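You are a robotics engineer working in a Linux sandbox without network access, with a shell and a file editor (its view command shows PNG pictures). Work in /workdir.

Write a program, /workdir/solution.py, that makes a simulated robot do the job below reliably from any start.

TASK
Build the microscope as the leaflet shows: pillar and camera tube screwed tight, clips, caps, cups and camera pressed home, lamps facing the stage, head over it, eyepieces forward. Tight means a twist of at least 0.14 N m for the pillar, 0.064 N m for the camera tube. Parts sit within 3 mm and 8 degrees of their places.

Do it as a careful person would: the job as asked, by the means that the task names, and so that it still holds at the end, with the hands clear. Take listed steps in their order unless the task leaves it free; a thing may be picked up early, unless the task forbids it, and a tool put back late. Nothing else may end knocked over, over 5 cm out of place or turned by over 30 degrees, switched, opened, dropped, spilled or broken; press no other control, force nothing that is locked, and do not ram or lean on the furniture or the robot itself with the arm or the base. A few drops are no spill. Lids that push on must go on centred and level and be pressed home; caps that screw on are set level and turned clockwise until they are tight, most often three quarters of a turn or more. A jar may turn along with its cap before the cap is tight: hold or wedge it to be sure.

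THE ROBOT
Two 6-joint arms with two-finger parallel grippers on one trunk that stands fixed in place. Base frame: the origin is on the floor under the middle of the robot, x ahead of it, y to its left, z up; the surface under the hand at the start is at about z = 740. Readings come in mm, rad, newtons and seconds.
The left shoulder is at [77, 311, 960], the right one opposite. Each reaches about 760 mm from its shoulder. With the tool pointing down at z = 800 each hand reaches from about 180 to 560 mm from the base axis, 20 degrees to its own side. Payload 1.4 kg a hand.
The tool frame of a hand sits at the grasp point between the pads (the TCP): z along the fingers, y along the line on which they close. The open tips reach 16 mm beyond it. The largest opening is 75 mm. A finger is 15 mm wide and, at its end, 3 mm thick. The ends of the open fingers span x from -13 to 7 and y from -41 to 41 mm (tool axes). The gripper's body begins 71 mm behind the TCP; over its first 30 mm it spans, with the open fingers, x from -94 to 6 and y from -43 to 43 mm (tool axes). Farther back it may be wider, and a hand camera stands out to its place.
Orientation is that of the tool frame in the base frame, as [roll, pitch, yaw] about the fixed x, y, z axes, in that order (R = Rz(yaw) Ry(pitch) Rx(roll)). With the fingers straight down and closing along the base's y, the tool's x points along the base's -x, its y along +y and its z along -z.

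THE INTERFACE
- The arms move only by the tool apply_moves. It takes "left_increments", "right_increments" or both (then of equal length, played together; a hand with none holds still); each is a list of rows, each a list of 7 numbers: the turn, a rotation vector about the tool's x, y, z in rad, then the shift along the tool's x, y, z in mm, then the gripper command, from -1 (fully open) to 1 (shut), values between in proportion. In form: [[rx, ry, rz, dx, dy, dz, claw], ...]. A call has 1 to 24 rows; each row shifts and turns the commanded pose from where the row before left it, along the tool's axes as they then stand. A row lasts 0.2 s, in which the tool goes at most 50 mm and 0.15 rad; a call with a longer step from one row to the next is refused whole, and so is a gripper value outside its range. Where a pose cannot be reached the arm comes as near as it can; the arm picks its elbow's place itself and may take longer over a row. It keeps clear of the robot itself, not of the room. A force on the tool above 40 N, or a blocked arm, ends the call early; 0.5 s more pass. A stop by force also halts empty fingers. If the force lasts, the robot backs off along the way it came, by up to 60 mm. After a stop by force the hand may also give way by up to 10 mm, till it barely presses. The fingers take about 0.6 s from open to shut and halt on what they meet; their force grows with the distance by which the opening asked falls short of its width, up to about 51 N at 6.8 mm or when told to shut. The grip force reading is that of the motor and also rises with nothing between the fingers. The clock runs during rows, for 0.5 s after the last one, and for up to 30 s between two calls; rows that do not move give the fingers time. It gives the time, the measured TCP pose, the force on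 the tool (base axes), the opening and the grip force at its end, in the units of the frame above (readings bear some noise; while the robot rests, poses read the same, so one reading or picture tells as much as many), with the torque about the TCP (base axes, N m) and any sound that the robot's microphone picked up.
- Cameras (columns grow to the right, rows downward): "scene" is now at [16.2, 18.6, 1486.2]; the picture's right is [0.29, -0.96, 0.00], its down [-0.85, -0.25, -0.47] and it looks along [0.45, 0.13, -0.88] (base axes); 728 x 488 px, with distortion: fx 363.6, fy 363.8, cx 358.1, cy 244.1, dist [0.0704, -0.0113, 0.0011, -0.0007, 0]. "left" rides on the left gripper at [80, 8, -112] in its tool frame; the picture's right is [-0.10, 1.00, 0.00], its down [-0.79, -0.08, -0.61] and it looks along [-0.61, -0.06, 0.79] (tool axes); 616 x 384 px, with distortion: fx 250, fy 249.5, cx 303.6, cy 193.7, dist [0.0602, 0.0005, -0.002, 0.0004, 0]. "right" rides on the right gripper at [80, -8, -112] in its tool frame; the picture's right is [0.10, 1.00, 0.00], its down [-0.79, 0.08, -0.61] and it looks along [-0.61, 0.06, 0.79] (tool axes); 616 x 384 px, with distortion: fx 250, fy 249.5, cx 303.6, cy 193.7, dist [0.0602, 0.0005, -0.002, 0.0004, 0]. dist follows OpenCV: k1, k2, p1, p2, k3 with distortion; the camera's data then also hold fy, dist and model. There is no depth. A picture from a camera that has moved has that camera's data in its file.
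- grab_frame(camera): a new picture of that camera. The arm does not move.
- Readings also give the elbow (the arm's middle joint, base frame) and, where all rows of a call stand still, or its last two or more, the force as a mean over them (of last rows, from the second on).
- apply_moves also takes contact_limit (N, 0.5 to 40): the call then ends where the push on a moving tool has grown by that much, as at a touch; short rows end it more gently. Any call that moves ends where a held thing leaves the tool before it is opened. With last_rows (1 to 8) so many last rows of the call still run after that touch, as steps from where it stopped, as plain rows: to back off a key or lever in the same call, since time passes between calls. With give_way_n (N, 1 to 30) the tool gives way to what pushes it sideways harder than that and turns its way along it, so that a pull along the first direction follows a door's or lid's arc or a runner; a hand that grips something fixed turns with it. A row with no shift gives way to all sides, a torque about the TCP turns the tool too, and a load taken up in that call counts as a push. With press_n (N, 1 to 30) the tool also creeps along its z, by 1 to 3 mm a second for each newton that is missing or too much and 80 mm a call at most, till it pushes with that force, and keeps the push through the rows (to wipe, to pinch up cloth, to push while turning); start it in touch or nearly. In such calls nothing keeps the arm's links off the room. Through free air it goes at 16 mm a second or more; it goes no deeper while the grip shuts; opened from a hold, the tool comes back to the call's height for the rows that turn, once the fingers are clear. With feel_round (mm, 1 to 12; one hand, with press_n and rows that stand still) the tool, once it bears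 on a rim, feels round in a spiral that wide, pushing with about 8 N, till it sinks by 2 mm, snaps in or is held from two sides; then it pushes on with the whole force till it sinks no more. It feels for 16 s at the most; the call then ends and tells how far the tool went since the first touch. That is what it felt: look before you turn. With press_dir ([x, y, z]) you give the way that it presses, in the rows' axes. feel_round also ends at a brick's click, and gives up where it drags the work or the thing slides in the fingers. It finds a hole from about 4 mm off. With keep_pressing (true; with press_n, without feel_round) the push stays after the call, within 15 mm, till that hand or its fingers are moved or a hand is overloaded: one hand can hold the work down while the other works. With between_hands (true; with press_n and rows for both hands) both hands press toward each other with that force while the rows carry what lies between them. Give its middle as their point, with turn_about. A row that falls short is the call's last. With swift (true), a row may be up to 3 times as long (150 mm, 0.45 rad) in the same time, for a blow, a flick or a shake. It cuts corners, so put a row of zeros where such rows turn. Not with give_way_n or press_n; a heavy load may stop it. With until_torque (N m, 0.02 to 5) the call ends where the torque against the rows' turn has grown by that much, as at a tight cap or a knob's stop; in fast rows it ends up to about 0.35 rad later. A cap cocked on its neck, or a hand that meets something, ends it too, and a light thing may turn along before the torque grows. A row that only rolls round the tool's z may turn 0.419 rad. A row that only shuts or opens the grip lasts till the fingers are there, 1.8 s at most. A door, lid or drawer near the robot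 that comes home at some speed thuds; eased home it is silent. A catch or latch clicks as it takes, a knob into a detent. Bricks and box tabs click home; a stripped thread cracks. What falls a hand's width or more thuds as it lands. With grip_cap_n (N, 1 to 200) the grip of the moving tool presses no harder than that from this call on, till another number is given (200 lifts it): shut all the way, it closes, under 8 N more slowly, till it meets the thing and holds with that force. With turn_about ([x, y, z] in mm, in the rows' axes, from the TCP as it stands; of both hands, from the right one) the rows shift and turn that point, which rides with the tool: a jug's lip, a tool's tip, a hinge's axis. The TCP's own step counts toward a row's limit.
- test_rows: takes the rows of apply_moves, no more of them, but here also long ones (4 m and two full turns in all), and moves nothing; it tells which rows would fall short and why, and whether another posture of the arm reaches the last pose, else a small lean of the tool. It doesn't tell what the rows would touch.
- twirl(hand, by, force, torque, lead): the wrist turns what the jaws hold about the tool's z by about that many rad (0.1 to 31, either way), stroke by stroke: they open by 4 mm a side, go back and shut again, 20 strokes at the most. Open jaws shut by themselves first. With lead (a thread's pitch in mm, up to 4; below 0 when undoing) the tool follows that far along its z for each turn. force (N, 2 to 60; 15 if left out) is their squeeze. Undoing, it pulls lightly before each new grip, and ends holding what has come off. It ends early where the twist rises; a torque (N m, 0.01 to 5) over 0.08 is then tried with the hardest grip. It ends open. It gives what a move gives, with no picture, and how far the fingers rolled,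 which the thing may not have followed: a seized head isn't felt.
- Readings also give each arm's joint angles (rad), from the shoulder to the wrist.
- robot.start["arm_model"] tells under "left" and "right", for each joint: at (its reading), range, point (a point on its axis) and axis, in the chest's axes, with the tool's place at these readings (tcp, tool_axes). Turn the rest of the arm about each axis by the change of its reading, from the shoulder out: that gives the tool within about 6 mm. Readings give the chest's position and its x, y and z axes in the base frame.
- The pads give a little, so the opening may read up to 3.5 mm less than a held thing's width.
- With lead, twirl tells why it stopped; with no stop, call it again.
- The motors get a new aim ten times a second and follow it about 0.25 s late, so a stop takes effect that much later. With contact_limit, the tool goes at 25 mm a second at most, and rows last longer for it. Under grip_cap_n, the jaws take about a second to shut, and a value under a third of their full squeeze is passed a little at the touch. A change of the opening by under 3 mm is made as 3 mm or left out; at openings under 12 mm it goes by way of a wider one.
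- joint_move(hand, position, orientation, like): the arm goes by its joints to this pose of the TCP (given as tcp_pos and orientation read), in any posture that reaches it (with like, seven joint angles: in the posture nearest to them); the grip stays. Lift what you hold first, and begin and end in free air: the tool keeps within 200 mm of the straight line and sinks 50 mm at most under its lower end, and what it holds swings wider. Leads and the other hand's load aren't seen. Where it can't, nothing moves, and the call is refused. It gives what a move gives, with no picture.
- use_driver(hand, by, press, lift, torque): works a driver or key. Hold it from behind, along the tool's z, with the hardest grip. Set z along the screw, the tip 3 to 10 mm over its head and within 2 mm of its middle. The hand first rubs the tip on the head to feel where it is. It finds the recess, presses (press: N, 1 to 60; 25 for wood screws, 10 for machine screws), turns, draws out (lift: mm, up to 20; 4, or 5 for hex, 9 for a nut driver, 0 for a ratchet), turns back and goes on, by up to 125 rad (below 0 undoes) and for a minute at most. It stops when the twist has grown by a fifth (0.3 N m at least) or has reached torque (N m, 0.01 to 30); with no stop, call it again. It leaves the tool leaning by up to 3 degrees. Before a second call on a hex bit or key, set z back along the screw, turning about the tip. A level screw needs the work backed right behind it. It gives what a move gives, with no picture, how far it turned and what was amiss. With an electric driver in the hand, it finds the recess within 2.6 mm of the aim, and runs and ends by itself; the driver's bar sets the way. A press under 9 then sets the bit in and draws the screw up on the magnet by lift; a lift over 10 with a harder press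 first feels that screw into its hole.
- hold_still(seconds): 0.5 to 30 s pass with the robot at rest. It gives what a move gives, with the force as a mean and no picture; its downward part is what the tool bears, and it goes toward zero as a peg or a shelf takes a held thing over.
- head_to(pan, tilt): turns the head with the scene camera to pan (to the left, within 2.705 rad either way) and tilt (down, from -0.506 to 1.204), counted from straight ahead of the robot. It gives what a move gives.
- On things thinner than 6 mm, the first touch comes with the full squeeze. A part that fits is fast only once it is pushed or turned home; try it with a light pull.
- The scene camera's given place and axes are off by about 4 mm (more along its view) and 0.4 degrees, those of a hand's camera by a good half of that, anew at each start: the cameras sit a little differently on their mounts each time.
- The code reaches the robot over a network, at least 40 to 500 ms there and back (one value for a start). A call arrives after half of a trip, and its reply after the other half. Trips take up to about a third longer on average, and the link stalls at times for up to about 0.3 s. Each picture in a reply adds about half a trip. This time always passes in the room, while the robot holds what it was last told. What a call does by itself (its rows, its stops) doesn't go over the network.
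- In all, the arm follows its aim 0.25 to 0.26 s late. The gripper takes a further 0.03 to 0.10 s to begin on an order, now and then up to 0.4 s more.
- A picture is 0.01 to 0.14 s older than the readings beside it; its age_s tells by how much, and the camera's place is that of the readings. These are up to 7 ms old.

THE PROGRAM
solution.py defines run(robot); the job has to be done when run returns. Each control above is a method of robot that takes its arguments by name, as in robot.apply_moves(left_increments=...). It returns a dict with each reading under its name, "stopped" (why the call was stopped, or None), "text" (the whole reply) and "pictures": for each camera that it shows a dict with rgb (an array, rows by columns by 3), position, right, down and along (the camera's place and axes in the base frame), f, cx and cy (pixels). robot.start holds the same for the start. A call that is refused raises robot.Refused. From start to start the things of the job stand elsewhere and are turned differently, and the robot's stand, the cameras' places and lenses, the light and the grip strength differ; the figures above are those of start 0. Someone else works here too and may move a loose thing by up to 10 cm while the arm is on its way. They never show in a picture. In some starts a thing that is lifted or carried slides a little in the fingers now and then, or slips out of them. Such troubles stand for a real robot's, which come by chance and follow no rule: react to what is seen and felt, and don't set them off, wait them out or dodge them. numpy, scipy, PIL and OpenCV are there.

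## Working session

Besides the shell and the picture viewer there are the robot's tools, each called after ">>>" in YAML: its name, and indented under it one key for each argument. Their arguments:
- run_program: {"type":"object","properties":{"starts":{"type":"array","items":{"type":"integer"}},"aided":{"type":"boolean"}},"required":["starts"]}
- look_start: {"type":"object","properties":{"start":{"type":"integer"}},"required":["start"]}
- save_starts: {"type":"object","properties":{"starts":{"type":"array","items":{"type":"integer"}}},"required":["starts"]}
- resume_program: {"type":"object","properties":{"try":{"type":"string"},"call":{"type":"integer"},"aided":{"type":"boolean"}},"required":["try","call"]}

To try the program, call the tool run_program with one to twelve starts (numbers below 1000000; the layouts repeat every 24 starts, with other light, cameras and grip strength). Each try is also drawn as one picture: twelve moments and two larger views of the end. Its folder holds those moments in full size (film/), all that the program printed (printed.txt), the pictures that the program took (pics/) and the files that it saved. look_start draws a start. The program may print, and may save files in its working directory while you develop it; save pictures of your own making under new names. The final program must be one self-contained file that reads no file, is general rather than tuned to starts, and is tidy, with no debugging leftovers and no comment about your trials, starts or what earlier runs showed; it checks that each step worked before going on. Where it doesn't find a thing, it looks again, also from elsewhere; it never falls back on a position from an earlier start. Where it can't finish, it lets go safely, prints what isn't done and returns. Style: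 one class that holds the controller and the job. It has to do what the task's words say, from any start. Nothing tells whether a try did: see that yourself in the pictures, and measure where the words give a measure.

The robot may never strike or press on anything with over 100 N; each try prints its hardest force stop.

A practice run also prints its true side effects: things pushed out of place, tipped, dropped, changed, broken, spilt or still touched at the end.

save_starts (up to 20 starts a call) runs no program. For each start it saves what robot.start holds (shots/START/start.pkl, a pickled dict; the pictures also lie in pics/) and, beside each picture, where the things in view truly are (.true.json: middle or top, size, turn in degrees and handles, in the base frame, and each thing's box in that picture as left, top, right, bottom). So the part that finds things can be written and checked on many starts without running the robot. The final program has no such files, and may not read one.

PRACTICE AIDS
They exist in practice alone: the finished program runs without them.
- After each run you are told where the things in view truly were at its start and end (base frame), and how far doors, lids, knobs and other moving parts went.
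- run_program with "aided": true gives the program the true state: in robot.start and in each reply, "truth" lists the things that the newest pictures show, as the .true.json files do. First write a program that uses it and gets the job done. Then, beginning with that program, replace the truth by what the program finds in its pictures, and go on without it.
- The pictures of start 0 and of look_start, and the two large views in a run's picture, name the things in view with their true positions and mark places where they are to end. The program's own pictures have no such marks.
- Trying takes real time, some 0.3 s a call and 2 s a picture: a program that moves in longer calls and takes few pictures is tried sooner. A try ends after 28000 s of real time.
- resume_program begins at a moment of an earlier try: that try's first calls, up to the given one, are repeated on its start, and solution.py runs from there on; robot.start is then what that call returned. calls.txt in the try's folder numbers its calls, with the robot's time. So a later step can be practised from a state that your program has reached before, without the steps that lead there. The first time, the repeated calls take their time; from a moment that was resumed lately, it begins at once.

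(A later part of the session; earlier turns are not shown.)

```bash
cd /workdir; cat src/h_space.py
```

```text
# ---------------------------------------------------------------- free room, and the ways through it

FAR = 30.0
OTHER = {"left": "right", "right": "left"}
PARK = np.array([0, -0.7, 1.6, 0.3, 0, 0])
SIGHT = np.linspace([18, 0, -15], [70, 0, -115], 9)
PADDED = RADII + np.concatenate([np.clip((10 - BALLS[:, 2]) * 0.04, 0, 6), np.full(len(RADII) - len(BALLS), 10)])


class Space:
    """What one arm may run into. Postures are true joint angles, and a gap is never counted as more than FAR.

    For plans, the other arm is taken to be parked."""

    def __init__(self, belief, hand, without=(), parked=False):
        self.hand, self.foot, self.mat, self.floor, self.failed = hand, belief.foot(hand), belief.mat, belief.floor, belief.failed
        self.bend = belief.bend(hand, belief.read[hand])
        self.solids = [(thing.shape, belief.pose(thing)) for thing in belief.things
                       if thing not in without and thing.holder != hand]
        self.solids += [(BENCH, frame([0, self.mat[0, 1], TABLE])), (TRUNK, np.eye(4))]
        other = OTHER[hand]
        self.other = apply(belief.foot(other), balls(other, PARK if parked else belief.posture(other), belief.width[other]))

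    def postures(self, tools):
        return backward(self.hand, inverse(self.foot) @ tools)

    def tools(self, postures):
        return self.foot @ forward(self.hand, postures)

    def slack(self, postures):
        return slack(postures - self.bend)

    def gap(self, points, radii, solids=None):
        """The least gap between the surroundings and each row of balls."""
        gaps = np.minimum(points[..., 2] - self.floor, (self.mat[1] + 8 - points[..., :2]).min(-1)) - radii
        shape, gaps, points = gaps.shape, gaps.ravel(), points.reshape(-1, 3)
        radii = np.broadcast_to(radii, shape).ravel()
        low, high = points.min(0) - radii.max() - FAR, points.max(0) + radii.max() + FAR
        for solid, pose in self.solids if solids is None else solids:
            middle, reach = apply(pose, solid.middle), np.abs(pose[:3, :3]) @ (solid.high - solid.middle)
            if (middle + reach > low).all() and (middle - reach < high).all():
                near = np.flatnonzero(points[:, 2] - radii < middle[2] + reach[2] + FAR)
                near = near[(np.abs(points[near] - middle) - reach).max(1) < radii[near] + FAR]
                gaps[near] = np.minimum(gaps[near], solid.distance((points[near] - pose[:3, 3]) @ pose[:3, :3]) - radii[near])
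        near = np.flatnonzero(SIDE[self.hand] * points[:, 1] - radii < (SIDE[self.hand] * self.other[:, 1] + RADII).max() + FAR)
        if len(near):
            big = RADII > 12
            apart = cdist(points[near], self.other[big]) - RADII[big] - 15
            gaps[near] = np.minimum(gaps[near], apart.min(1) - radii[near])
        return np.minimum(gaps.reshape(shape), FAR)

    def clearance(self, postures, width, load=None):
        """The gaps that the fingertips leave, and those of the rest of the arm with its load (a shape and its pose)."""
        gaps = self.gap(apply(self.foot, balls(self.hand, postures, width)), PADDED)
        tips = np.flatnonzero(BALLS[:, 2] > -10)
        rest = np.delete(gaps, tips, -1).min(-1)
        if load is not None:
            rest = np.minimum(rest, self.gap(spread(self.tools(postures) @ load[1], load[0].sparse), 2).min(-1))
        return gaps[..., tips].min(-1), rest

    def passable(self, start, end, width, load, margin):
        """Whether the joints may go straight from one posture to another; near the ends the margin shrinks."""
        ends = self.tools(np.linspace(start, end, 6))
        far = np.linalg.norm(np.diff(ends[:, :3, 3], axis=0), axis=1).sum() + 150 * np.abs(end - start)[3:].max()
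        share = np.linspace(0, 1, int(far / 20) + 3)
        gaps = np.minimum(*self.clearance(start + share[:, None] * (end - start), width, load))
        return (gaps >= np.minimum(margin, np.minimum(gaps[0] + 0.1 * far * share, gaps[-1] + 0.1 * far * (1 - share)) - 1)).all()

    def route(self, start, end, width, load=None):
        """Postures that lead from one posture to another, or None."""
        if self.passable(start, end, width, load, 20):
            return [end]
        random, ends = np.random.default_rng(1), self.tools(np.array([start, end]))
        steps = (unit(random.normal(0, 1, (2, 14, 3)) + Z - ends[:, None, :3, 2]) * random.uniform(30, 150, (2, 14, 1)))
        steps[:, :3], steps[:, 3:5] = np.outer([40, 80, 140], [-0.3, 0, 1]), -ends[:, None, :3, 2] * [[40], [90]]
        near = self.postures(frames(ends[:, None, :3, 3] + steps, ends[:, None, :3, :3])).reshape(-1, 6)
        share = random.uniform(0, 1, (300, 1))
        vias = start + share * (end - start)
        vias += random.uniform(0, 0.8, (300, 1)) * (PARK - vias) * [0.3, 1, 1, 1, 0.5, 0] + random.normal(0, 0.2, (300, 6))
        vias = np.vstack([near[self.slack(near) > 0.05], vias[self.slack(vias) > 0.1]])
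        nodes = np.vstack([start, end, vias[np.minimum(*self.clearance(vias, width, load)) > 12][:90]])
        lengths = cdist(nodes * [3, 3, 2, 1, 1, 0.5], nodes * [3, 3, 2, 1, 1, 0.5]) + 0.3
        for margin in (20, 9):
            graph, checked = lengths.copy(), set()
            for _ in range(250):
                cost, before = dijkstra(graph, indices=1, return_predecessors=True)
                if not np.isfinite(cost[0]):
                    break
                path = [0]
                while path[-1] != 1:
                    path.append(before[path[-1]])
                for a, b in zip(path, path[1:]):
                    if (a, b) not in checked and not self.passable(nodes[a], nodes[b], width, load, margin):
                        graph[a, b] = graph[b, a] = np.inf
                        break
                    checked.add((a, b))
                else:
                    return list(nodes[path[1:]])
        return None

    def access(self, grips, tools, out, spare, exact=True, graze=0.3):
        """What it costs to take or leave a part at each row of tool poses, one for each of its grips, when the part
        leaves along out, the fingers open by spare and their tips may graze what lies round it by so much."""
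        costs, open_ = np.full(tools.shape[:2], np.inf), tools[..., 2, 2] < 0.2
        tools, which = tools[open_], np.nonzero(open_)[1]
        stages = np.stack([tools, tools @ frame(-35 * Z), frames(tools[:, :3, 3] + out, tools[:, :3, :3])], 1)
        postures = self.postures(stages)
        room = self.slack(postures).min(1)
        cost = np.where(room > 0.01, grips.costs[which] + 0.12 / np.maximum(room, 0.01), np.inf)
        cost += 3 * np.maximum(1.15 - postures[:, 0, 2], 0)
        for failed in self.failed:
            cost += 3 * np.maximum(1 - np.linalg.norm((tools - failed) * [1, 1, 1, 0.02], axis=(1, 2)), 0)
        good = np.flatnonzero(np.isfinite(cost))
        if len(good):
            low = (spread(tools[good], BALLS[:, :3])[..., 2] - PADDED[:len(BALLS)]).min(1)
            cost[good[low < TABLE - graze]] = np.inf
        for stage in range(3 if exact else 0):
            good = np.flatnonzero(np.isfinite(cost))
            if len(good):
                tips, rest = self.clearance(postures[good, stage], np.minimum(grips.widths[which[good]] + spare, 75))
                squeeze = 1.5 / (np.maximum(rest, 0) + 1.5) + 1 / (np.maximum(tips, 0) + 1.5)
                cost[good] += np.where((tips > -graze) & (rest > 0.5 - graze), squeeze * (1 if stage == 0 else 0.4), np.inf)
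        good = np.flatnonzero(np.isfinite(cost) & exact)
        if len(good):
            cost[good] += np.clip(-self.gap(spread(tools[good], SIGHT), 8, self.solids[:-2]).min(1) / 6, 0, 1.5)
        costs[open_] = cost
        return costs


class Stop:
    """A pose that a part may be taken from or left at, with its twins and what each grip of each hand costs there.

    With skews, the fingers may come at the part turned by so much about the vertical; it swings in as they shut."""

    def __init__(self, kind, poses, out, cost=0.0, seated=False, skews=(0,)):
        self.grips, self.out, self.cost, self.seated, self.exact = Grips.of(kind), out, cost, seated, False
        self.poses, self.skews = np.repeat(poses, len(skews), 0), np.tile(skews, len(poses))
        self.spare = 7 if seated else 14 + 30 * max(skews)

    def tools(self, twins=slice(None)):
        tools, turns = self.poses[twins, None] @ self.grips.tools, spin(2, self.skews[twins])[..., None, :, :]
        points = spread(self.poses[twins], self.grips.points)
        return frames(points - (turns @ points[..., None])[..., 0], turns) @ tools if self.skews.any() else tools

    def rate(self, spaces, exact, graze=0.3):
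        costs = np.hstack([space.access(self.grips, self.tools(), self.out, self.spare, exact, graze) for space in spaces])
        costs += 6 * np.abs(self.skews)[:, None] + np.where(np.tile(self.grips.weak, len(spaces)) & self.seated, np.inf, 0)
        self.exact, self.twin, self.costs = exact, costs.argmin(0), costs.min(0) + (0 if exact else 0.9)


class Leg:
    """One hand takes a part at one stop and leaves it at the next. The tool's pose as it comes (take), once the part
    has lined up (grip) and the pinched point count from the part, whose pose is this one at first and goal at last."""

    def __init__(self, hand, grip, pose, start, twin, end, end_twin):
        grips, own = start.grips, inverse(pose) @ start.poses[twin]
        self.hand, self.start, self.end, self.width = hand, start, end, grips.widths[grip]
        self.take, self.grip = inverse(pose) @ start.tools([twin])[0, grip], own @ grips.tools[grip]
        self.point, self.goal = apply(own, grips.points[grip]), end.poses[end_twin] @ inverse(own)


def free_spots(belief, part, clear):
    """Places on the mat with the most room round them, spread over what the arms reach and away from points to keep clear."""
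    low, high = belief.mat
    grid = np.mgrid[max(low[0] + 45, 240):600:20, low[1] + 60:high[1] - 60:20].reshape(2, -1).T
    room = np.full(len(grid), 140.0)
    for thing in belief.things:
        if thing is not part:
            room = np.minimum(room, cdist(grid, apply(belief.pose(thing), thing.shape.cloud[::3])[:, :2]).min(1))
    for point in clear:
        room[np.linalg.norm(grid - point[:2], axis=1) < 150] = 0
    room -= np.hypot(*(part.shape.high - part.shape.middle)[:2]) if part.kind not in ("lamp", "clip") else part.shape.radius
    room = np.minimum(room, np.minimum(high[1] - grid[:, 1], 200) - 70)
    spots = []
    for wish in ((380, 0), (300, 0), (460, 0), (380, 130), (380, -130), (400, 300), (400, -300), (300, 200), (300, -200)):
        merit = np.where(room > 10, np.minimum(room, 70) - 0.3 * np.linalg.norm(grid - wish, axis=1), -np.inf)
        for spot in spots:
            merit[np.linalg.norm(grid - spot, axis=1) < 45] = -np.inf
        if np.isfinite(merit.max()):
            spots.append(grid[merit.argmax()])
    return spots


def table_stops(belief, part, clear=()):
    """The ways to lay a part on free places of the mat: as is usual for it, or as it lies now."""
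    ups, now = RESTS[part.kind], resting(part.kind, belief.pose(part)[2, :3])[2, :3]
    if all(abs(now[2] - up[2]) > 0.3 if part.kind in ROUND else angle(now, resting(part.kind, up)[2, :3]) > 0.5 for up in ups):
        ups = ups + [now]
    return [Stop(part.kind, twins(part.kind, resting(part.kind, up, spot, yaw)), 25 * Z, 2.0)
            for spot in free_spots(belief, part, clear) for up in ups
            for yaw in np.arange(1 if part.kind in ROUND and up is Z else 12) * 4 * STEP]


def seat_stops(belief, part, seat):
    """The seat as a stop; a part that swivels there may also be put in turned, at a cost."""
    pose = belief.pose(seat.parent) @ seat.pose @ frame(seat.drop * Z)
    out = pose[:3, 2] * (seat.entry + 12)
    if seat.kind in ROUND:
        return [Stop(seat.kind, about_z(pose, np.arange(24) * 2 * STEP), out, 0, True)]
    stops, space = [], Space(belief, "left", [part, seat.parent], True)
    for yaw in np.arange(-11, 13) * 2 * STEP if seat.kind != "camera" else np.arange(4) * 2 * STEP:
        sweep = about_z(pose, np.linspace(0, yaw, int(abs(yaw) / STEP) + 1))
        above = SHAPES[seat.kind].sparse[SHAPES[seat.kind].sparse[:, 2] > 1]
        gaps = space.gap(spread(sweep, above), 0).min(1)
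        if gaps.min() >= min(gaps[0] - 0.3, 3):
            stops.append(Stop(seat.kind, twins(seat.kind, sweep[-1]), out, 1.5 + abs(yaw) if yaw else 0, True))
    return stops


def plan(belief, part, goals, hands=tuple(SIDE)):
    """The cheapest way of a part to one of these stops, over the table where need be. Gives its cost and its legs."""
    kind, count = part.kind, len(Grips.of(part.kind).tools)
    spaces, pose = [Space(belief, hand, [part], True) for hand in hands], belief.pose(part)
    stops, best = [None] + goals, (np.inf, [])
    for stop in stops[1:]:
        stop.rate(spaces, False)
    for by_table, skewed in ((False, False), (True, False), (True, True)):
        if skewed or not by_table:
            skews = np.arange(-4, 5) * 10 * DEG if skewed and not (kind in ROUND and abs(pose[2, 2]) > 0.7) else (0,)
            stops[0] = Stop(kind, twins(kind, pose), Z * (45 if kind == "head" else 25), skews=skews)
            stops[0].rate([Space(belief, hand, (), True) for hand in hands] if skewed else spaces, True, 1.2)
        else:
            for stop in table_stops(belief, part):
                stop.rate(spaces, False)
                stops.append(stop)
        while True:
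            costs, fees = np.array([stop.costs for stop in stops]), np.array([stop.cost for stop in stops])
            final = np.array([stop in goals for stop in stops])
            total, trails = np.where(np.arange(len(stops)) == 0, 0, np.inf), [[] for _ in stops]
            for _ in range(4 if by_table else 1):
                holding = np.where(final, np.inf, total)[:, None] + costs
                reached = holding.min(0) + costs + fees[:, None]
                trails = [trails[holding[:, grip].argmin()] + [(holding[:, grip].argmin(), grip, i)]
                          if reached[i, grip] < total[i] else trails[i] for i, grip in enumerate(reached.argmin(1))]
                total = np.minimum(total, reached.min(1))
            end = np.where(final, total, np.inf).argmin()
            unsure = [stops[i] for _, _, i in trails[end] if not stops[i].exact]
            if not unsure:
                break
            unsure[-1].rate(spaces, True)
        if final[end] and np.isfinite(total[end]):
            best = total[end], [Leg(hands[grip // count], grip % count, stops[a].poses[0] if a else pose, stops[a], stops[a].twin[grip],
                                    stops[b], stops[b].twin[grip]) for a, grip, b in trails[end]]
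        if best[0] < (12 if by_table else 6):
            break
    return best


def neighbours(belief, part):
    """The loose parts within a gripper's width of a part, nearest first, and those of them that lie in its way up."""
    gaps, upon, pose = {}, [], belief.pose(part)
    for thing in belief.of(*HANDLES):
        if thing is not part and thing.holder is None and not thing.lost:
            cloud = apply(thing.pose, thing.shape.cloud)
            gaps[thing] = part.shape.distance(apply(inverse(pose), cloud)).min()
            if gaps[thing] < 20 and any(part.shape.distance(apply(inverse(pose), cloud - h * Z)).min() < min(gaps[thing], 0) - 1
                                        for h in range(2, 22, 2)):
                upon.append(thing)
    return sorted((thing for thing in gaps if gaps[thing] < 100), key=gaps.get), upon


def best_goal(belief, part, stops):
    """The cost, the stop and the pose at which a held part is best left, with the grip as it truly is."""
    space, tool = Space(belief, part.holder), inverse(part.pose)
    grip = SimpleNamespace(costs=np.zeros(1), widths=np.array([belief.width[part.holder] + 1]))
    best = (np.inf, None, None)
    for stop in stops:
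        poses = stop.poses
        if part.kind in ROUND and abs(poses[0, 2, 2]) < 0.7:
            poses = about_z(poses[0], np.arange(48) * STEP)
            poses = poses[np.abs((poses @ tool)[:, 2, 1]) < 0.3]
        if len(poses):
            costs = space.access(grip, (poses @ tool)[:, None], stop.out, stop.spare, graze=1.2)[:, 0] + stop.cost
            if costs.min() < best[0]:
                best = costs.min(), stop, poses[costs.argmin()]
    return best


def best_stroke(belief, part, yaw, hands=tuple(SIDE)):
    """The grip that turns a seated part best about its axis by this angle, or by as much of it as one stroke can.

    Gives a leg from the part's present pose to that at the stroke's end, and the stroke's angle; or None."""
    pose, grips, count = belief.pose(part), Grips.of(part.kind), max(math.ceil(abs(yaw) / STEP - 1e-6), 1)
    if part.kind in ROUND:
        starts = about_z(pose, np.arange(48) * math.copysign(STEP, yaw))
        poses, rows = starts, (np.arange(48)[:, None] + np.arange(count + 1)) % 48
    else:
        starts = twins(part.kind, pose)
        poses = np.concatenate([about_z(start, np.linspace(0, yaw, count + 1)) for start in starts])
        rows = np.arange(len(poses)).reshape(len(starts), -1)
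    stop, best = Stop(part.kind, starts, np.zeros(3), 0, True), (np.inf,)
    lean = 1 + grips.tools[:, 2, 2]
    for hand in hands:
        costs = Space(belief, hand, [part], True).access(grips, poses[:, None] @ grips.tools, np.zeros(3), stop.spare + 3)
        costs = np.maximum.accumulate(costs[rows], 1)[:, 1:] + 2 * lean
        costs += 2.5 * count / np.arange(1, count + 1)[:, None]
        best = min(best, (costs.min(), hand, *np.unravel_index(costs.argmin(), costs.shape)))
    if len(best) == 1 or not np.isfinite(best[0]):
        return None
    _, hand, twin, length, grip = best
    return Leg(hand, grip, pose, stop, twin, stop, twin), yaw * (length + 1) / count


def best_stamp(belief, part, hands=tuple(SIDE)):
    """The hand and the tool's pose, in a seated part's frame, that bring both fingertips to bear on its top; or None."""
    height, width = TOPS[part.kind]
    tilts = np.repeat(np.arange(-8, 6) * STEP, 24)
    axes = spin(2, np.tile(np.arange(24) * 2 * STEP, 14)) @ spin(1, math.pi + tilts)
    corners = np.column_stack([np.clip(2.2 - 40 * tilts, -3, 7.5), 0 * tilts, 16.2 + 0 * tilts])
    tools = frames(height * Z - (axes @ corners[..., None])[..., 0], axes)
    stamps = SimpleNamespace(widths=np.full(len(tools), width), costs=2 * tilts ** 2)
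    pose = belief.pose(part)
    costs = np.array([Space(belief, hand, [part], True).access(stamps, (pose @ tools)[None], 12 * pose[:3, 2], 0)[0] for hand in hands])
    which, best = np.unravel_index(costs.argmin(), costs.shape)
    return (hands[which], tools[best]) if np.isfinite(costs.min()) else None
```

```bash
cd /workdir; cat src/d_picture.py src/i_finder.py
```

```text
# ---------------------------------------------------------------- pictures and the edges in them

TABLE = 740.0


class Picture:
    """One picture with its lens, and the camera's pose as the robot reads it."""

    def __init__(self, data):
        self.rgb = np.asarray(data["rgb"])
        self.height, self.width = self.rgb.shape[:2]
        self.lens = np.array([[data["f"], 0, data["cx"]], [0, data["fy"], data["cy"]], [0, 0, 1.0]])
        self.distortion = np.array(data["dist"], float)
        self.read = frame(data["position"], square(np.column_stack([data["right"], data["down"], data["along"]])))

    @property
    @functools.lru_cache(maxsize=4)
    def smooth(self):
        return cv2.GaussianBlur(self.rgb.astype(np.float32), (0, 0), 0.7)

    def project(self, points):
        """Pixels of points given in the camera's frame."""
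        depth = np.maximum(points[..., 2], 1e-3)
        x, y = np.clip(points[..., 0] / depth, -2.2, 2.2), np.clip(points[..., 1] / depth, -2.2, 2.2)
        k1, k2, p1, p2, _ = self.distortion
        r2 = x * x + y * y
        scale = 1 + (k1 + k2 * np.minimum(r2, 3.5)) * np.minimum(r2, 3.5)
        return np.stack([self.lens[0, 0] * (x * scale + 2 * p1 * x * y + p2 * (r2 + 2 * x * x)) + self.lens[0, 2],
                         self.lens[1, 1] * (y * scale + p1 * (r2 + 2 * y * y) + 2 * p2 * x * y) + self.lens[1, 2]], -1)

    def rays(self, pixels):
        """Unit rays through pixels, in the camera's frame."""
        flat = cv2.undistortPointsIter(np.asarray(pixels, float).reshape(-1, 1, 2), self.lens, self.distortion,
                                       None, None, (cv2.TERM_CRITERIA_COUNT, 12, 0)).reshape(-1, 2)
        return unit(np.column_stack([flat, np.ones(len(flat))]))

    def contains(self, pixels, margin=0):
        return ((pixels[..., 0] >= margin) & (pixels[..., 0] <= self.width - 1 - margin)
                & (pixels[..., 1] >= margin) & (pixels[..., 1] <= self.height - 1 - margin))

    def sample(self, pixels, image=None):
        pixels = np.asarray(pixels, np.float32)
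        return cv2.remap(self.smooth if image is None else image, pixels[..., 0], pixels[..., 1], cv2.INTER_LINEAR,
                         borderMode=cv2.BORDER_REPLICATE)


def cast(scene, camera, rays):
    """Depth, material and owner (index into the scene, -1 for the table) along rays of a camera."""
    rays = rays @ camera[:3, :3].T
    depth = np.where(rays[:, 2] < -1e-3, (TABLE - 6 - camera[2, 3]) / np.minimum(rays[:, 2], -1e-3), 1e5)
    material, owner = np.where(depth < 1500, MAT, NOTHING), np.full(len(rays), -1)
    for index, (shape, pose) in enumerate(scene):
        far, kind = shape.cast((camera[:3, 3] - pose[:3, 3]) @ pose[:3, :3], rays @ pose[:3, :3])
        nearer = far < depth
        depth[nearer], material[nearer], owner[nearer] = far[nearer], kind[nearer], index
    return depth, material, owner


class Edges:
    """The visible edges of one thing of a scene, and the picture's contrast across each of them."""

    STEP = 0.5

    def __init__(self, picture, camera, scene, index, most=360):
        shape, pose = scene[index]
        self.picture = picture
        seen = inverse(camera) @ pose
        points, directions, exists = shape.outline(inverse(seen)[:3, 3])
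        inside = apply(seen, points)
        pixels = picture.project(inside)
        tangents = picture.project(inside + 0.2 * directions @ seen[:3, :3].T) - pixels
        sight = np.linalg.norm(tangents, axis=1) * inside[:, 2] / (0.2 * picture.lens[0, 0])
        ids = np.flatnonzero(exists & (inside[:, 2] > 20) & picture.contains(pixels, 3) & (sight > 0.25))
        ids = ids[np.linspace(0, len(ids) - 1, min(len(ids), 3 * most)).astype(int)]
        self.count = 0
        if not len(ids):
            return
        far = np.linalg.norm(inside[ids], axis=1)
        ids = ids[cast(scene, camera, inside[ids] / far[:, None])[0] > far - 1.2]
        if not len(ids):
            return
        normals = unit(tangents[ids])[:, ::-1] * [1, -1]
        far = np.linalg.norm(inside[ids], axis=1)
        beside = np.concatenate([pixels[ids] + way * normals for way in (-1.6, -0.3, 0.3, 1.6)])
        depth, material, owner = (v.reshape(4, -1) for v in cast(scene, camera, picture.rays(beside)))
        sharp = (material[1] != material[2]) | (np.abs(depth[1] - depth[2]) > 6)
        sharp |= (material[0] != material[3]) & (ids >= len(points) - len(shape.ridges))
        thin = (material[0] == material[3]) & (material[1] != material[2])
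        before, after = np.where(thin, material[1], material[0]), np.where(thin, material[2], material[3])
        contrast = COLOURS[after] - COLOURS[before]
        hidden = ((owner != index) & (owner >= 0) & ((depth < far - 2) | (material == NOTHING))).any(0)
        keep = sharp & ~hidden & (owner == index).any(0) & (np.linalg.norm(contrast, axis=1) > 45)
        keep = np.flatnonzero(keep)
        keep = keep[np.linspace(0, len(keep) - 1, min(len(keep), most)).astype(int)]
        self.ids, self.count = ids[keep], len(keep)
        self.points, self.pixels, self.normals = points[self.ids], pixels[self.ids], normals[keep]
        self.shiny = ((before == METAL) | (after == METAL))[keep] & ((before != BLACK) & (after != BLACK))[keep]
        self.weight = np.where(self.shiny, 0.5, 1.0)
        self.contrast, self.before, self.after = contrast[keep], before[keep], after[keep]

    def measure(self, reach):
        """Samples the picture across each edge, so many pixels to both sides."""
        self.reach, contrast, before, after = reach, self.contrast, self.before, self.after
        self.offsets = np.arange(-self.reach, self.reach + 0.01, self.STEP)
        steps = np.arange(-self.reach - 1, self.reach + 1.01, self.STEP)
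        line = self.pixels[:, None] + steps[None, :, None] * self.normals[:, None]
        sideways = self.normals[:, None, ::-1] * [0.8, -0.8]
        colours = (self.picture.sample(line + sideways) + self.picture.sample(line - sideways)) / 2
        change = colours[:, 4:] - colours[:, :-4]
        level = (colours[:, 4:] + colours[:, :-4]).mean(2) / 2
        response = np.einsum("nsc,nc->ns", change, unit(contrast))
        grey = change.sum(2) / math.sqrt(3)
        green = (change @ [-0.75, 0.65, 0.1]) * ((after == MAT).astype(float) - (before == MAT))[:, None]
        on_mat = ((after == MAT) | (before == MAT))[:, None]
        shiny = np.where(on_mat, np.maximum(2.0 * green + 0.45 * np.abs(grey), 0),
                         0.8 * np.where(((before == WHITE) | (after == WHITE))[:, None], response, np.abs(grey)))
        response = np.where(self.shiny[:, None], shiny, response) * self.picture.contains(line[:, 2:-2])
        clearness = np.maximum(response, 0) / (0.25 * level + 25)
        self.strength = np.clip((clearness - 0.1) / 0.45, 0, 1)
        left, middle, right = response[:, :-2], response[:, 1:-1], response[:, 2:]
        peak = (middle > left) & (middle >= right)
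        self.peaks = self.offsets[1:-1] + self.STEP * np.clip((right - left) / np.maximum(
            2 * (2 * middle - left - right), 1e-9), -0.5, 0.5)
        self.belief = peak * self.strength[:, 1:-1] * (0.6 + 0.4 * np.minimum(clearness[:, 1:-1] / 2, 1))

    def score(self, moves):
        """How well the edges fit when each is moved along its normal; one row of moves per guess."""
        columns = np.rint((moves + self.reach) / self.STEP).astype(int)
        found = self.strength[np.arange(self.count), np.clip(columns, 0, len(self.offsets) - 1)]
        return (found * (np.abs(moves) <= self.reach)) @ self.weight / self.weight.sum()

    def match(self, moves, spread):
        """For each edge, where the picture has it and how sure that is, given that it is expected at moves."""
        likely = self.belief * np.exp(-0.5 * ((self.peaks - moves[:, None]) / spread) ** 2)
        total = likely.sum(1)
        return (likely * self.peaks).sum(1) / np.maximum(total, 1e-9), self.weight * total / (total + 0.15)

    def motion(self, camera, pose):
        """Where the edges lie along their normals for these poses, and how that changes with a step of the thing."""
        world = apply(pose, self.points)
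        inside = (world - camera[:3, 3]) @ camera[:3, :3]
        pixels = self.picture.project(inside)
        slopes = np.stack([((self.picture.project(inside + 0.05 * axis) - pixels) * self.normals).sum(1) / 0.05
                           for axis in (X, Y, Z)], 1) @ camera[:3, :3].T
        return ((pixels - self.pixels) * self.normals).sum(1), np.hstack([slopes, cross(world - pose[:3, 3], slopes)])


def search(edges, slopes, prior):
    """The step, drawn from a wide prior, under which the edges fit best."""
    random, root = np.random.default_rng(0), np.linalg.cholesky(prior)
    middle, scatter, best = np.zeros(6), np.eye(6), np.zeros((1, 6))
    for _ in range(8):
        guesses = np.vstack([best, middle + random.standard_normal((700, 6)) @ scatter.T])
        merit = edges.score(guesses @ (slopes @ root).T) - 0.004 * (guesses ** 2).sum(1)
        best = guesses[np.argsort(-merit)[:24]]
        middle, scatter = best[:5].mean(0), np.linalg.cholesky(np.cov(best.T) + 2e-4 * np.eye(6))
    return root @ best[0]


def align(picture, camera, scene, index, prior):
    """Fits a thing's edges, given the covariance of its pose against the camera.

    Gives the step to where it is seen, the information in the picture about that step with its gradient,
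    and the share of its edges that were found; None if too little of it is in view."""
    shape, start = scene[index]
    scene, step, stiff = list(scene), np.zeros(6), np.linalg.inv(prior)
    edges = Edges(picture, camera, scene, index)
    if edges.count < 14:
        return None
    slopes = edges.motion(camera, start)[1]
    doubt = math.sqrt(np.percentile(((slopes @ prior) * slopes).sum(1), 85))
    if doubt > 1.7:
        edges.measure(min(round(3 * doubt) + 2, 45))
        step = search(edges, slopes, prior)
    for spreads in ([(2.5, 1.8, 1.3)] if doubt > 4 else []) + [(1.6, 1.2, 0.9, 0.8)]:
        if step.any():
            scene[index] = shape, nudged(start, step)
            edges = Edges(picture, camera, scene, index)
            if edges.count < 14:
                return step, np.zeros((6, 6)), np.zeros(6), 0.0
        edges.measure(round(3 * spreads[0]))
        for width in spreads:
            moves, slopes = edges.motion(camera, nudged(start, step))
            found, weight = edges.match(moves, width)
            information = slopes.T @ (slopes * weight[:, None]) / width ** 2
            gradient = slopes.T @ (weight * (found - moves)) / width ** 2 + information @ step
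            step = np.linalg.solve(stiff + information, gradient)
    return step, information, gradient, weight.sum() / edges.weight.sum()


# ---------------------------------------------------------------- finding things

# For each material, against the mat: mean and deviation of the logs of brightness, redness and blueness.
TINTS = np.array([[(-0.05, 0, 0), (0.22, 0.025, 0.025)], [(0.25, 0.27, 0.09), (0.33, 0.035, 0.035)],
                  [(-1.08, 0.2, 0.12), (0.35, 0.08, 0.06)], [(-0.05, 0.2, 0.09), (0.45, 0.08, 0.05)],
                  [(-0.55, -0.23, 0.68), (0.35, 0.15, 0.17)], [(-0.5, 0.24, 0.17), (0.2, 0.025, 0.022)],
                  [(0.54, 0.28, 0), (0.2, 0.04, 0.05)]], np.float32)
MAINLY = {"base": [WHITE], "wide tray": [TRAY], "small tray": [TRAY], "head": [WHITE, BLACK], "arm": [WHITE], "pillar": [METAL],
          "camera": [BLUE], "filter": [BLUE], "lamp": [BLACK, METAL], "eyepiece": [BLACK, METAL], "tube": [BLACK, METAL],
          "clip": [METAL]}
HOMES = {"plate": ("wide tray", (0, 0, 14)), "filter": ("wide tray", (-80, 0, 14)), "pillar": ("small tray", (0, 0, 4.5))}
LEVELS = (0, 4.5, 14, DECK)
CELLS = {"base": 7, "wide tray": 6, "small tray": 6, "head": 6, "arm": 5, "lamp": 3, "clip": 2.5}
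LIES = {"head": [X, -X, -Y, -Z], "arm": [X, -X, -Z], "pillar": [X], "sleeve": [X], "camera": [-Z], "cap": [X], "tube": [-Z],
        "eyepiece": [-Z], "clip": [-Z]}


def tints(colours, green):
    return np.log((colours + 6) / (np.float32(green) + 6)) @ np.array([[0, 1, 0], [1, -1, -1], [0, 0, 1]], np.float32)


def likeness(tint, mean, scatter):
    """How well tints go with a material, in eighths of a log."""
    return (8 * np.log(np.exp(-0.5 * np.minimum(((tint - mean) / scatter) ** 2 @ np.ones(3, np.float32), 40)) / np.prod(scatter, -1) + 5)).astype(np.int8)


def greenish(colours):
    return (colours[..., 1] > 1.17 * colours[..., 0]) & (colours[..., 1] > 1.05 * colours[..., 2])


def find_mat(picture, camera):
    """The mat's near right and far left corners, and whether it ends within the picture."""
    _, labels, sizes, _ = cv2.connectedComponentsWithStats(greenish(picture.smooth).astype(np.uint8))
    pixels = np.argwhere(labels == 1 + sizes[1:, 4].argmax())[::3, ::-1]
    rays = picture.rays(pixels) @ camera[:3, :3].T
    places = camera[:2, 3] + rays[:, :2] * (TABLE - camera[2, 3]) / rays[:, 2:]
    return np.percentile(places, [0.2, 99.8], axis=0), picture.contains(pixels, 2).all()


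def find_leaflet(picture, camera, mat):
    """The leaflet's pose, by where its white rim borders on the mat."""
    green = greenish(picture.smooth)
    white = (picture.smooth.min(2) > np.median(picture.smooth[green, 1])) & ~green
    guesses = np.mgrid[mat[1, 0] - 290:mat[1, 0] - 160:4, mat[:, 1].mean() - 200:mat[:, 1].mean() + 200:6, -9:9.1:1.5].reshape(3, -1).T
    poses, merit = frames(np.column_stack([guesses[:, :2], 0 * guesses[:, 0] + TABLE]), spin(2, guesses[:, 2] * DEG)), 0
    for inward in (4, 9, -4, -9):
        rim = [(0, y, inward) for y in range(-210, 211, 30)] + [(0, way * (218 - inward), z) for z in range(10, 121, 22) for way in (1, -1)]
        pixels = picture.project(spread(inverse(camera) @ poses, rim @ rot(38 * DEG * Y).T))
        merit += picture.sample(pixels, (white if inward > 0 else green).astype(np.float32)).mean(1)
    return poses[merit.argmax()]


class View:
    """A picture with the arms as they stood, to be set against what is known."""

    def __init__(self, belief, name, picture):
        self.name, self.picture, self.arms = name, picture, belief.arms()
        green = greenish(picture.smooth[::4, ::4])
        if green.sum() > 150 or name not in belief.greens:
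            belief.greens[name] = np.median(picture.smooth[::4, ::4][green], 0) if green.any() else COLOURS[MAT]
        self.green = belief.greens[name]

    def prepare(self, belief):
        """Draws all that is known into the picture, freed of distortion."""
        picture = self.picture
        belief.recall(self.arms)
        self.camera = belief.camera(self.name, picture)[0]
        tint = tints(cv2.undistort(picture.smooth, picture.lens, picture.distortion), self.green)
        self.likes = np.stack([likeness(tint, *material) for material in TINTS])
        pixels = np.mgrid[0.5:picture.width:2, 0.5:picture.height:2].T
        self.rays = unit(np.dstack([pixels, np.ones(pixels.shape[:2])]) @ np.linalg.inv(picture.lens).T).astype(np.float32)
        rays = self.rays @ self.camera[:3, :3].T
        self.depth = ((TABLE - 2 - self.camera[2, 3]) / np.minimum(rays[..., 2], -1e-3)).astype(np.float32)
        places = self.camera[:2, 3] + rays[..., :2] * self.depth[..., None]
        near, far = places - belief.mat[0], (places - belief.mat[1]).max(-1)
        known = (near[..., 0] > 6) & (near[..., 1] > -120) & (far < 250) & picture.contains(picture.project(self.rays), 3)
        self.material = np.where(known, MAT, NOTHING).astype(np.uint8)
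        for shape, pose in belief.scene():
            self.draw(shape, pose)
        for beyond in (far, -near[..., 1]):
            samples = tint[::2, ::2][(beyond > 12) & (beyond < 80) & (self.material == MAT)]
            zone = cv2.resize((beyond > -10).astype(np.uint8), tint.shape[1::-1], interpolation=cv2.INTER_NEAREST).view(bool)
            likes = likeness(tint[zone], np.median(samples, 0), [0.3, 0.045, 0.05]) if len(samples) > 30 else 50
            self.likes[MAT][zone] = np.maximum(self.likes[MAT][zone], likes)

    def draw(self, shape, pose):
        seen = inverse(pose) @ self.camera
        for rows in np.array_split(np.arange(len(self.rays)), 8):
            depth, material = (v.reshape(len(rows), -1) for v in shape.cast(seen[:3, 3], self.rays[rows].reshape(-1, 3) @ seen[:3, :3].T))
            nearer = (depth < self.depth[rows]) & (self.material[rows] != HAND)
            self.depth[rows] = np.where(nearer, depth, self.depth[rows])
            self.material[rows] = np.where(nearer, material, self.material[rows])

    def gains(self, materials):
        """For each pixel: how much better these materials explain it than what is known, and how deep it is free."""
        size, known = self.likes.shape[:0:-1], np.zeros(self.likes.shape[1:], np.int8)
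        for material, likes in enumerate(self.likes):
            near = cv2.dilate((self.material == material).astype(np.uint8), np.ones((3, 3)))
            known = np.maximum(known, likes * cv2.resize(near, size, interpolation=cv2.INTER_NEAREST).view(np.int8))
        free = self.depth * self.rays[..., 2] * ~cv2.dilate((self.material >= HAND).astype(np.uint8), np.ones((5, 5))).view(bool)
        seam = cv2.resize(cv2.morphologyEx(self.material, cv2.MORPH_GRADIENT, np.ones((3, 3))), size, interpolation=cv2.INTER_NEAREST)
        gain = np.clip((self.likes[materials].max(0) - known) / np.float32(20), -1, np.where(seam, np.float32(0.2), np.float32(1)))
        return np.dstack([gain, cv2.resize(free, size, interpolation=cv2.INTER_NEAREST)])

    def sharpness(self, points):
        """Pixels to the millimetre at these points, as a mean; nothing where they are hidden."""
        inside = apply(inverse(self.camera), points)
        pixels = (inside @ self.picture.lens.T)[:, :2] / np.maximum(inside[:, 2:], 1)
        column, row = (np.clip(pixels, 0, [self.picture.width - 1, self.picture.height - 1]) / 2).astype(int).T
        seen = self.picture.contains(pixels, 8) & (self.depth[row, column] > np.linalg.norm(inside, axis=1) - 6)
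        return np.mean(seen * (inside[:, 2] > 20) * np.minimum(self.picture.lens[0, 0] / np.linalg.norm(inside, axis=1), 1.3))


class Stencil:
    """One way for a kind of thing to lie: points that it fills, then points on the ground just round it, with weights."""

    def __init__(self, kind, up, cell, bonus):
        shape, random = SHAPES[kind], np.random.default_rng(0)
        self.pose, self.bonus = resting(kind, up) if kind in HANDLES else frame(TABLE * Z), bonus
        inside = random.uniform(shape.low, shape.high, (12000, 3))
        depth = -shape.distance(inside)
        core, inside = inside[depth.argmax()], inside[(depth > -0.4) & (depth < 1.5 * cell)]
        placed = apply(self.pose, np.vstack([inside[:400], shape.cloud]))[:, :2]
        ground = random.uniform(placed.min(0) - 3 * cell, placed.max(0) + 3 * cell, (900, 2))
        ground = ground[np.abs(cdist(ground, placed).min(1) - 1.9 * cell) < 0.5 * cell]
        ground = apply(inverse(self.pose), np.column_stack([ground, np.full(len(ground), TABLE + 1)]))
        ground = ground[shape.distance(ground) > cell][:50]
        self.points = np.vstack([core, inside[:99], ground])
        self.weights = np.append(np.full(100, 0.01), np.full(len(ground), -0.6 / len(ground)))
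        self.pose = shifted(self.pose, -apply(self.pose, core) * [1, 1, 0])

    @classmethod
    @functools.cache
    def of(cls, kind):
        usual = RESTS.get(kind, [Z]) + [Y] * (kind == "head")
        return [cls(kind, up, CELLS.get(kind, 3.5), 0.1 * (i < len(usual))) for i, up in enumerate(usual + LIES.get(kind, []))]


class Evidence:
    """How much all views speak for one kind of thing at each cell of the room over the mat."""

    def __init__(self, belief, views, kind):
        self.kind, self.cell, shape = kind, CELLS.get(kind, 3.5), SHAPES[kind]
        self.stencils = Stencil.of(kind)
        top = max(apply(stencil.pose, stencil.points)[:, 2].max() for stencil in self.stencils) + 30 - TABLE
        self.low = np.append(belief.mat[0] - 30, TABLE)
        size = (np.append(belief.mat[1] - belief.mat[0] + 60, top) / self.cell).astype(int)
        total, weight = np.zeros((2, size[2], size[1], size[0]), np.float32)
        materials = MAINLY.get(kind, [BLACK])
        for view in views:
            gains, lens = view.gains(materials), view.picture.lens
            seen = lens @ (inverse(view.camera) @ frame(self.low, self.cell * np.eye(3)))[:3]
            level = (np.arange(size[1])[:, None] * seen[2, 1] + np.arange(size[0]) * seen[2, 0]).astype(np.float32)
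            for k in range(size[2]):
                plane = np.column_stack([seen[:, :2], seen[:, 3] + k * seen[:, 2]])
                layer, depth = cv2.warpPerspective(gains, plane, size[:2], flags=cv2.WARP_INVERSE_MAP), level + np.float32(plane[2, 2])
                counts = ((depth > 20) & (depth < layer[..., 1] + 3)) * np.float32(lens[0, 0]) / np.maximum(depth, 200)
                total[k] += counts * layer[..., 0]
                weight[k] += counts
        self.volume = np.ascontiguousarray((total / (weight + 0.15)).T)
        places = self.low + self.cell * np.mgrid[:size[0], :size[1], :1].reshape(3, -1).T
        eye, things = places.mean(0) + 1e5 * Z, belief.scene()[:len(KIT)]
        ground = [1e5 - cast(things, frame(eye), unit(part - eye))[0] for part in np.array_split(places, 16)]
        self.ground = cv2.dilate(np.concatenate(ground).reshape(size[:2]), np.ones((int(1.5 * shape.radius / self.cell) | 1,) * 2))

    def fill(self, stencil, poses):
        """How well a stencil goes with the evidence at each of these poses."""
        cells = (spread(poses, stencil.points) - self.low) / self.cell
        found = map_coordinates(self.volume, np.moveaxis(cells, -1, 0), order=1, mode="nearest")
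        return found @ stencil.weights + np.minimum(cells[..., :100, 2].min(-1) * self.cell + 1, 0) / 10

    def guesses(self, count):
        """The stencils and poses, flat on some level, that go best with the evidence and differ from each other."""
        found, shape, strides = [], SHAPES[self.kind], np.array(self.volume.strides) // 4
        for stencil in self.stencils:
            turns = 1 if self.kind in ROUND and abs(stencil.pose[2, 2]) > 0.7 else int(np.clip(shape.radius * 4 / self.cell, 24, 90))
            for level in LEVELS if self.kind in HANDLES else (0,):
                pose = shifted(stencil.pose, level * Z)
                layer = self.volume[..., round((apply(pose, stencil.points[0])[2] - TABLE) / self.cell)]
                layer = layer + 0.5 * cv2.dilate(np.ascontiguousarray(layer), np.ones((int(2 * shape.radius / self.cell) | 1,) * 2))
                layer = np.where(self.ground > level - 1 if level else True, layer, -1).ravel()
                spots = np.argpartition(-layer, 3000)[:3000]
                spots = spots[layer[spots] > 0.25]
                for yaw in np.arange(turns if len(spots) else 0) * 2 * math.pi / turns:
                    there = frame(axes=spin(2, yaw)) @ pose
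                    offsets = ((apply(there, stencil.points) - TABLE * Z) / self.cell).round().astype(int) @ strides
                    merit = self.volume.take(spots[:, None] * strides[1] + offsets, mode="clip") @ stencil.weights + stencil.bonus
                    for i in np.argsort(-merit)[:2 + 300 // turns]:
                        place = self.low[:2] + self.cell * np.array(divmod(spots[i], self.volume.shape[1]))
                        found.append((merit[i], stencil, shifted(there, np.append(place, 0))))
        return self.distinct(found, count)

    def distinct(self, guesses, count):
        """The best of these guesses (merit, stencil, pose) that differ from each other."""
        guesses, shape, chosen = sorted(guesses, key=lambda guess: -guess[0])[:2000], SHAPES[self.kind], []
        marks = np.array([shape.low * Z, shape.high * Z]) if self.kind in ROUND else self.stencils[0].points[:16]
        marks, left = spread(np.array([pose for _, _, pose in guesses]).reshape(-1, 4, 4), marks), np.ones(len(guesses), bool)
        while left.any() and len(chosen) < count:
            chosen.append(guesses[left.argmax()])
            left &= np.linalg.norm(marks - marks[left.argmax()], axis=2).mean(1) > 3 + 0.2 * shape.radius
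        return chosen

    def uneven(self, pose):
        """Whether anything lies near enough to a thing at this pose to prop it up."""
        cell = np.clip((apply(pose, SHAPES[self.kind].middle) - self.low)[:2] / self.cell, 0, np.array(self.ground.shape) - 1).astype(int)
        return self.ground[tuple(cell)] > 2

    def climb(self, stencil, pose, free, pace=1.0):
        """The pose near this one that goes best with the evidence; it may tilt and rise only if it is free to."""
        random, shape = np.random.default_rng(0), SHAPES[self.kind]
        scale = pace * self.cell * np.array([1, 1, free, *np.array([1.5 * free, 1.5 * free, 1.5]) / shape.radius])
        for share in (1, 1, 1, 0.7, 0.5, 0.35):
            steps, middle = random.standard_normal((100, 6)) * scale * share, apply(pose, shape.middle)
            steps[0] = 0
            poses = frames(middle + steps[:, :3], Rotation.from_rotvec(steps[:, 3:]).as_matrix()) @ frame(-middle) @ pose
            fills = self.fill(stencil, poses)
            pose = poses[fills.argmax()]
        return fills.max() + stencil.bonus - 0.1 * free, stencil, pose


def reversed_(tray):
    """A tray's pose with its ends exchanged, which leaves its outline as it is."""
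    return tray.pose @ frame(2 * tray.shape.middle * [1, 1, 0], spin(2, math.pi))


def trials(belief, evidence):
    """The poses that are worth a close fit, each with its merit so far and whether it is free to tilt."""
    guesses, found = evidence.guesses(16), []
    for tray in belief.of(HOMES[evidence.kind][0]) if evidence.kind in HOMES else ():
        for pose in () if tray.lost else (tray.pose, reversed_(tray)):
            fill, _, pose = evidence.climb(evidence.stencils[0], pose @ frame(HOMES[evidence.kind][1]), False, 0.5)
            found.append((fill + 0.5, pose, False))
    for free in (False, True) if evidence.kind in HANDLES else (False,):
        climbed = [evidence.climb(stencil, pose, free) for _, stencil, pose in guesses if not free or evidence.uneven(pose)]
        found += [(fill, pose, free) for fill, _, pose in evidence.distinct(climbed, 5 - free)]
    return found


def find(belief, views, thing, least):
    """Places a lost thing where the views speak most for it and its edges fit, if that has the least merit asked for."""
    evidence, start, results = Evidence(belief, views, thing.kind), belief.state(), []
    for fill, pose, free in trials(belief, evidence):
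        if any(0.5 * fill + 0.88 < result[0] for result in results):
            continue
        belief.restore(start)
        turn = 1.5 * evidence.cell / thing.shape.radius / DEG
        belief.place(thing, pose, doubt(3, turn + 2) if free else doubt((3, 3, 0.5), (1, 1, turn)) if thing.kind in HANDLES
                     else doubt((4, 4, 0.05), (0.02, 0.02, turn)))
        sharp = np.array([view.sharpness(apply(pose, evidence.stencils[0].points[:100])) for view in views])
        found = counted = 0
        for i in np.argsort(-sharp)[:6]:
            if sharp[i] > 0.1 and (counted < 1.5 or found > 0.3 * counted):
                belief.recall(views[i].arms)
                share = belief.observe(views[i].name, views[i].picture, thing, least=0.3)
                found, counted = (found + sharp[i] * share, counted + sharp[i]) if share is not None else (found, counted)
        share = found / (counted + 0.05)
        TRACE.append((thing.kind, fill, share, counted, free, share + 0.5 * fill, belief.pose(thing)))
        results.append((share + 0.5 * fill, share, counted, apply(pose, thing.shape.middle), belief.state()))
    results.sort(key=lambda result: -result[0])
    merit, share, counted, _, state = results[0] if results else (0, 0, 0, None, start)
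    belief.restore(state if merit > least and share > 0.33 else start)
    belief.recall(start[3])
    thing.clues, thing.sure = [result[3] for result in results], merit > 1.1 and counted > 2.2
    for view in () if thing.lost else views:
        view.draw(thing.shape, thing.pose)
    for tray in belief.of(HOMES[thing.kind][0]) if thing.kind in HOMES and not thing.lost else ():
        if np.linalg.norm(apply(reversed_(tray), HOMES[thing.kind][1]) - thing.pose[:3, 3]) < 20:
            belief.place(tray, reversed_(tray), doubt((2, 2, 0.05), (0.02, 0.02, 0.7)))
    return merit


def lacks(belief, name, picture, thing):
    """Whether a picture has the colours of what lies behind a thing rather than the thing's own."""
    scene, camera, index = belief.scene(), belief.camera(name, picture)[0], belief.things.index(thing)
    inside = apply(inverse(camera) @ scene[index][1], Stencil.of(thing.kind)[0].points[:100])
    pixels, (_, material, owner) = picture.project(inside), cast(scene, camera, unit(inside))
    behind = cast(scene[:index] + scene[index + 1:], camera, unit(inside))[1]
    seen = (owner == index) & picture.contains(pixels, 3) & (inside[:, 2] > 20) & (behind < HAND) & (behind != material)
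    if seen.sum() < 30:
        return False
    tint = tints(picture.sample(pixels[None, seen])[0], belief.greens[name])
    own, other = (likeness(tint, *TINTS[which[seen]].swapaxes(0, 1)) for which in (material, behind))
    return np.mean(other > own + 8) > 0.6


TRACE = []
```

```bash
cd /workdir; cat dev/harness.py dev/cfg.py; tail -3 runs/033_start3/log.txt; for s in 0 3 13; do tail -2 runs/033_start$s/calls.txt | cut -c1-200; ls runs/033_start$s/seen | wc -l; done
```

```text
import sys,os,glob,json,pickle,time,importlib.util,traceback
os.environ['OMP_NUM_THREADS']=os.environ['OPENBLAS_NUM_THREADS']='1'
import numpy as np, cv2
cv2.setNumThreads(1)
def load():
    src=''.join(open(f).read() for f in sorted(glob.glob('/workdir/src/[a-z]_*.py')))
    open('prog.py','w').write(src); spec=importlib.util.spec_from_file_location('prog',os.path.abspath('prog.py')); m=importlib.util.module_from_spec(spec); sys.modules['prog']=m; spec.loader.exec_module(m); return m
sys.path.insert(0,'/workdir/dev'); P=load(); np.set_printoptions(precision=1,suppress=True,linewidth=220)
class Tap:
    def __init__(s,robot): s.r=robot; s.n=0; s.start=robot.start; s.Refused=robot.Refused; s.sounds=[]; s.truth=None
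    def __getattr__(s,k):
        f=getattr(s.r,k)
        def g(**kw):
            s.n+=1; r=f(**kw)
            for l in r['text'].split('\n'):
                if any(w in l.lower() for w in('sound','click','thud','crack','hear')): s.sounds.append(l); LOG.write('   SOUND %d %s %s\n'%(s.n,l,r.get('heard')))
            if r.get('truth'): s.truth=r['truth']
            if r.get('stopped'): LOG.write('   STOP %d %s\n'%(s.n,r['stopped']))
            return r
        return g
LOG=open('log.txt','w',buffering=1); JL=open('joints.txt','w',buffering=1); os.makedirs('seen',exist_ok=True)
def fmt(w):
    if isinstance(w,np.ndarray) and w.shape==(6,): return '[%.1f %.1f %.1f|%.1f %.1f %.1f]'%(*w[:3],*np.degrees(w[3:]))
    if isinstance(w,(float,np.floating)): return '%.2f'%w
    if isinstance(w,(list,tuple)): return '('+' '.join(map(fmt,w))+')'
    return str(w)
SH={id(v):k for k,v in P.SHAPES.items()}
def dump(obj,f):
    p=pickle.Pickler(open(f,'wb')); p.persistent_id=lambda o:SH.get(id(o)) if isinstance(o,P.Shape) else None; p.dump(obj)
def undump(f):
    u=pickle.Unpickler(open(f,'rb')); u.persistent_load=lambda k:P.SHAPES[k]; return u.load()
class Dev(P.Builder):
    def note(s,*w): LOG.write('%d '%s.robot.n+' '.join(map(fmt,w))+s.err+'\n'); s.err=''
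    err=''
    def spy(s,hand):
        if not AIDED: return ''
        if not s.robot.truth: s.robot.grab_frame(camera=hand)
        return [(x['name'][-6:],x['centre'][2],x['yaw']) for x in s.things() if x['name'] in('pillar','camera tube','microscope head','focus arm') and x['centre'][2]>840]
    def things(s): T=s.robot.truth or []; return T['things'] if isinstance(T,dict) else T
    def look(s,name,*a,**k):
        s.robot.truth=None; r=super().look(name,*a,**k); p=s.view.picture
        if a and s.robot.truth: s.against(a[-1] if a[-1].holder is not None or a[0].holder is None else a[0])
        dump((name,p.rgb,p.lens,p.distortion,p.read,s.belief),'seen/%d.pkl'%s.robot.n)
        if AIDED: TRUTH[s.robot.n]=s.things()
        return r
    def miss(s,t,T):
        B=s.belief; m=P.apply(B.pose(t),t.shape.middle); c=[x for x in T if NAMES.get(x['name'])==t.kind]
        if not c: return None
        x=min(c,key=lambda x:np.linalg.norm(m-x['centre'])); return m-x['centre'],x
    def against(s,t):
        B=s.belief; T=s.things(); e,b=s.miss(t,T),s.miss(t.seat.parent if t.seat else B.things[1],T)
        if e: s.err=' ~%s t%.0f/%s y%s z%s'%((e[0]-(b[0] if b else 0)).round(1),P.angle(B.pose(t)[:3,2],P.Z)/P.DEG,e[1]['tilt'],e[1]['yaw'],e[1]['centre'][2])
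    def search(s,everywhere):
        s.note('SEARCH',everywhere,[t.kind for t in s.belief.things if t.lost]); n=s.robot.n; lost=[t for t in s.belief.things if t.lost]; super().search(everywhere); P.TRACE.clear()
        T=[x for k,v in TRUTH.items() if k>n for x in v]; b=s.miss(s.belief.things[1],T); out=[]
        for t in lost:
            e=None if t.lost else s.miss(t,T)
            if t.lost or (e and np.linalg.norm(e[0]-(b[0] if b else 0))>7): out.append(t.kind+(' LOST' if t.lost else str(e[0].round())))
        import resource; s.note('SEARCHED',out,'MB',resource.getrusage(0).ru_maxrss//1024); s.save('search')
    def play(s,hand,aims,**k):
        try: super().play(hand,aims,**k)
        finally:
            r=s.belief.read[hand]; JL.write('%d %s lag %s fr %s tcp %s w %.1f f %s\n'%(s.robot.n,hand[0],((P.backward(hand,s.aim[hand])-r-s.lead(hand,r))*1e3).round(),(s.friction(hand,r)*1e3).round(),s.belief.pose(hand)[:3,3],s.belief.width[hand],np.array(s.reply[hand+'_wrist_force'])))
        if time.time()>T0+s.limit*60 or os.path.getsize('/workdir/tmp/crashes')>=s.crashes: raise SystemExit
    limit=999; crashes=7
    def save(s,tag):
        dump((s.robot.n,{k:v for k,v in s.__dict__.items() if k not in('robot','view','reply','setbacks')}),'state_%d.pkl'%s.robot.n); pickle.dump(TRUTH,open('truth.pkl','wb'))
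        s.note('== SAVED',tag,'clock %.0f cpu %.0f real %.0f'%(s.reply['clock'],time.process_time(),time.time()-T0))
    def restore(s,f):
        s.robot.n,d=undump(f); s.__dict__.update(d); s.drift={h:20 for h in P.SIDE}; s.take(s.robot.start)
    def achieve(s,seat):
        if seat.kind in s.skip and seat.part is None: return None
        n=s.robot.n
        try: why=super().achieve(seat)
        except Exception:
            LOG.write('CRASH '+traceback.format_exc()); why='crash'; open('/workdir/tmp/crashes','a').write('x')
            try: s.recover()
            except Exception: LOG.write('CRASH '+traceback.format_exc())
        if s.robot.n>n or why: s.note('== FAILED' if why else '== DONE',seat.kind,why or ''); s.save(seat.kind)
        return why if seat.kind in('pillar','sleeve','arm','head') and seat.part is None else None
    skip=()
TRUTH={}; T0=time.time(); AIDED=False
NAMES={'microscope base':'base','blue filter':'filter','stage plate':'plate','spot lamp':'lamp','spacer sleeve':'sleeve','focus arm':'arm','microscope head':'head','eyepiece':'eyepiece','stage clip':'clip','pillar':'pillar','pillar cap':'cap','camera tube':'tube','microscope camera':'camera','eye cup':'cup'}
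LIMIT=75
1952 == DONE cup 
1952 == SAVED cup clock 3398 cpu 201 real 4484
1962 == TIME UP
1788 3141.6 s apply_moves
1789 3144.0 s apply_moves
280
1961 3421.0 s apply_moves
1962 3422.3 s apply_moves
364
1780 2985.7 s joint_move
1781 2991.2 s apply_moves
312
```

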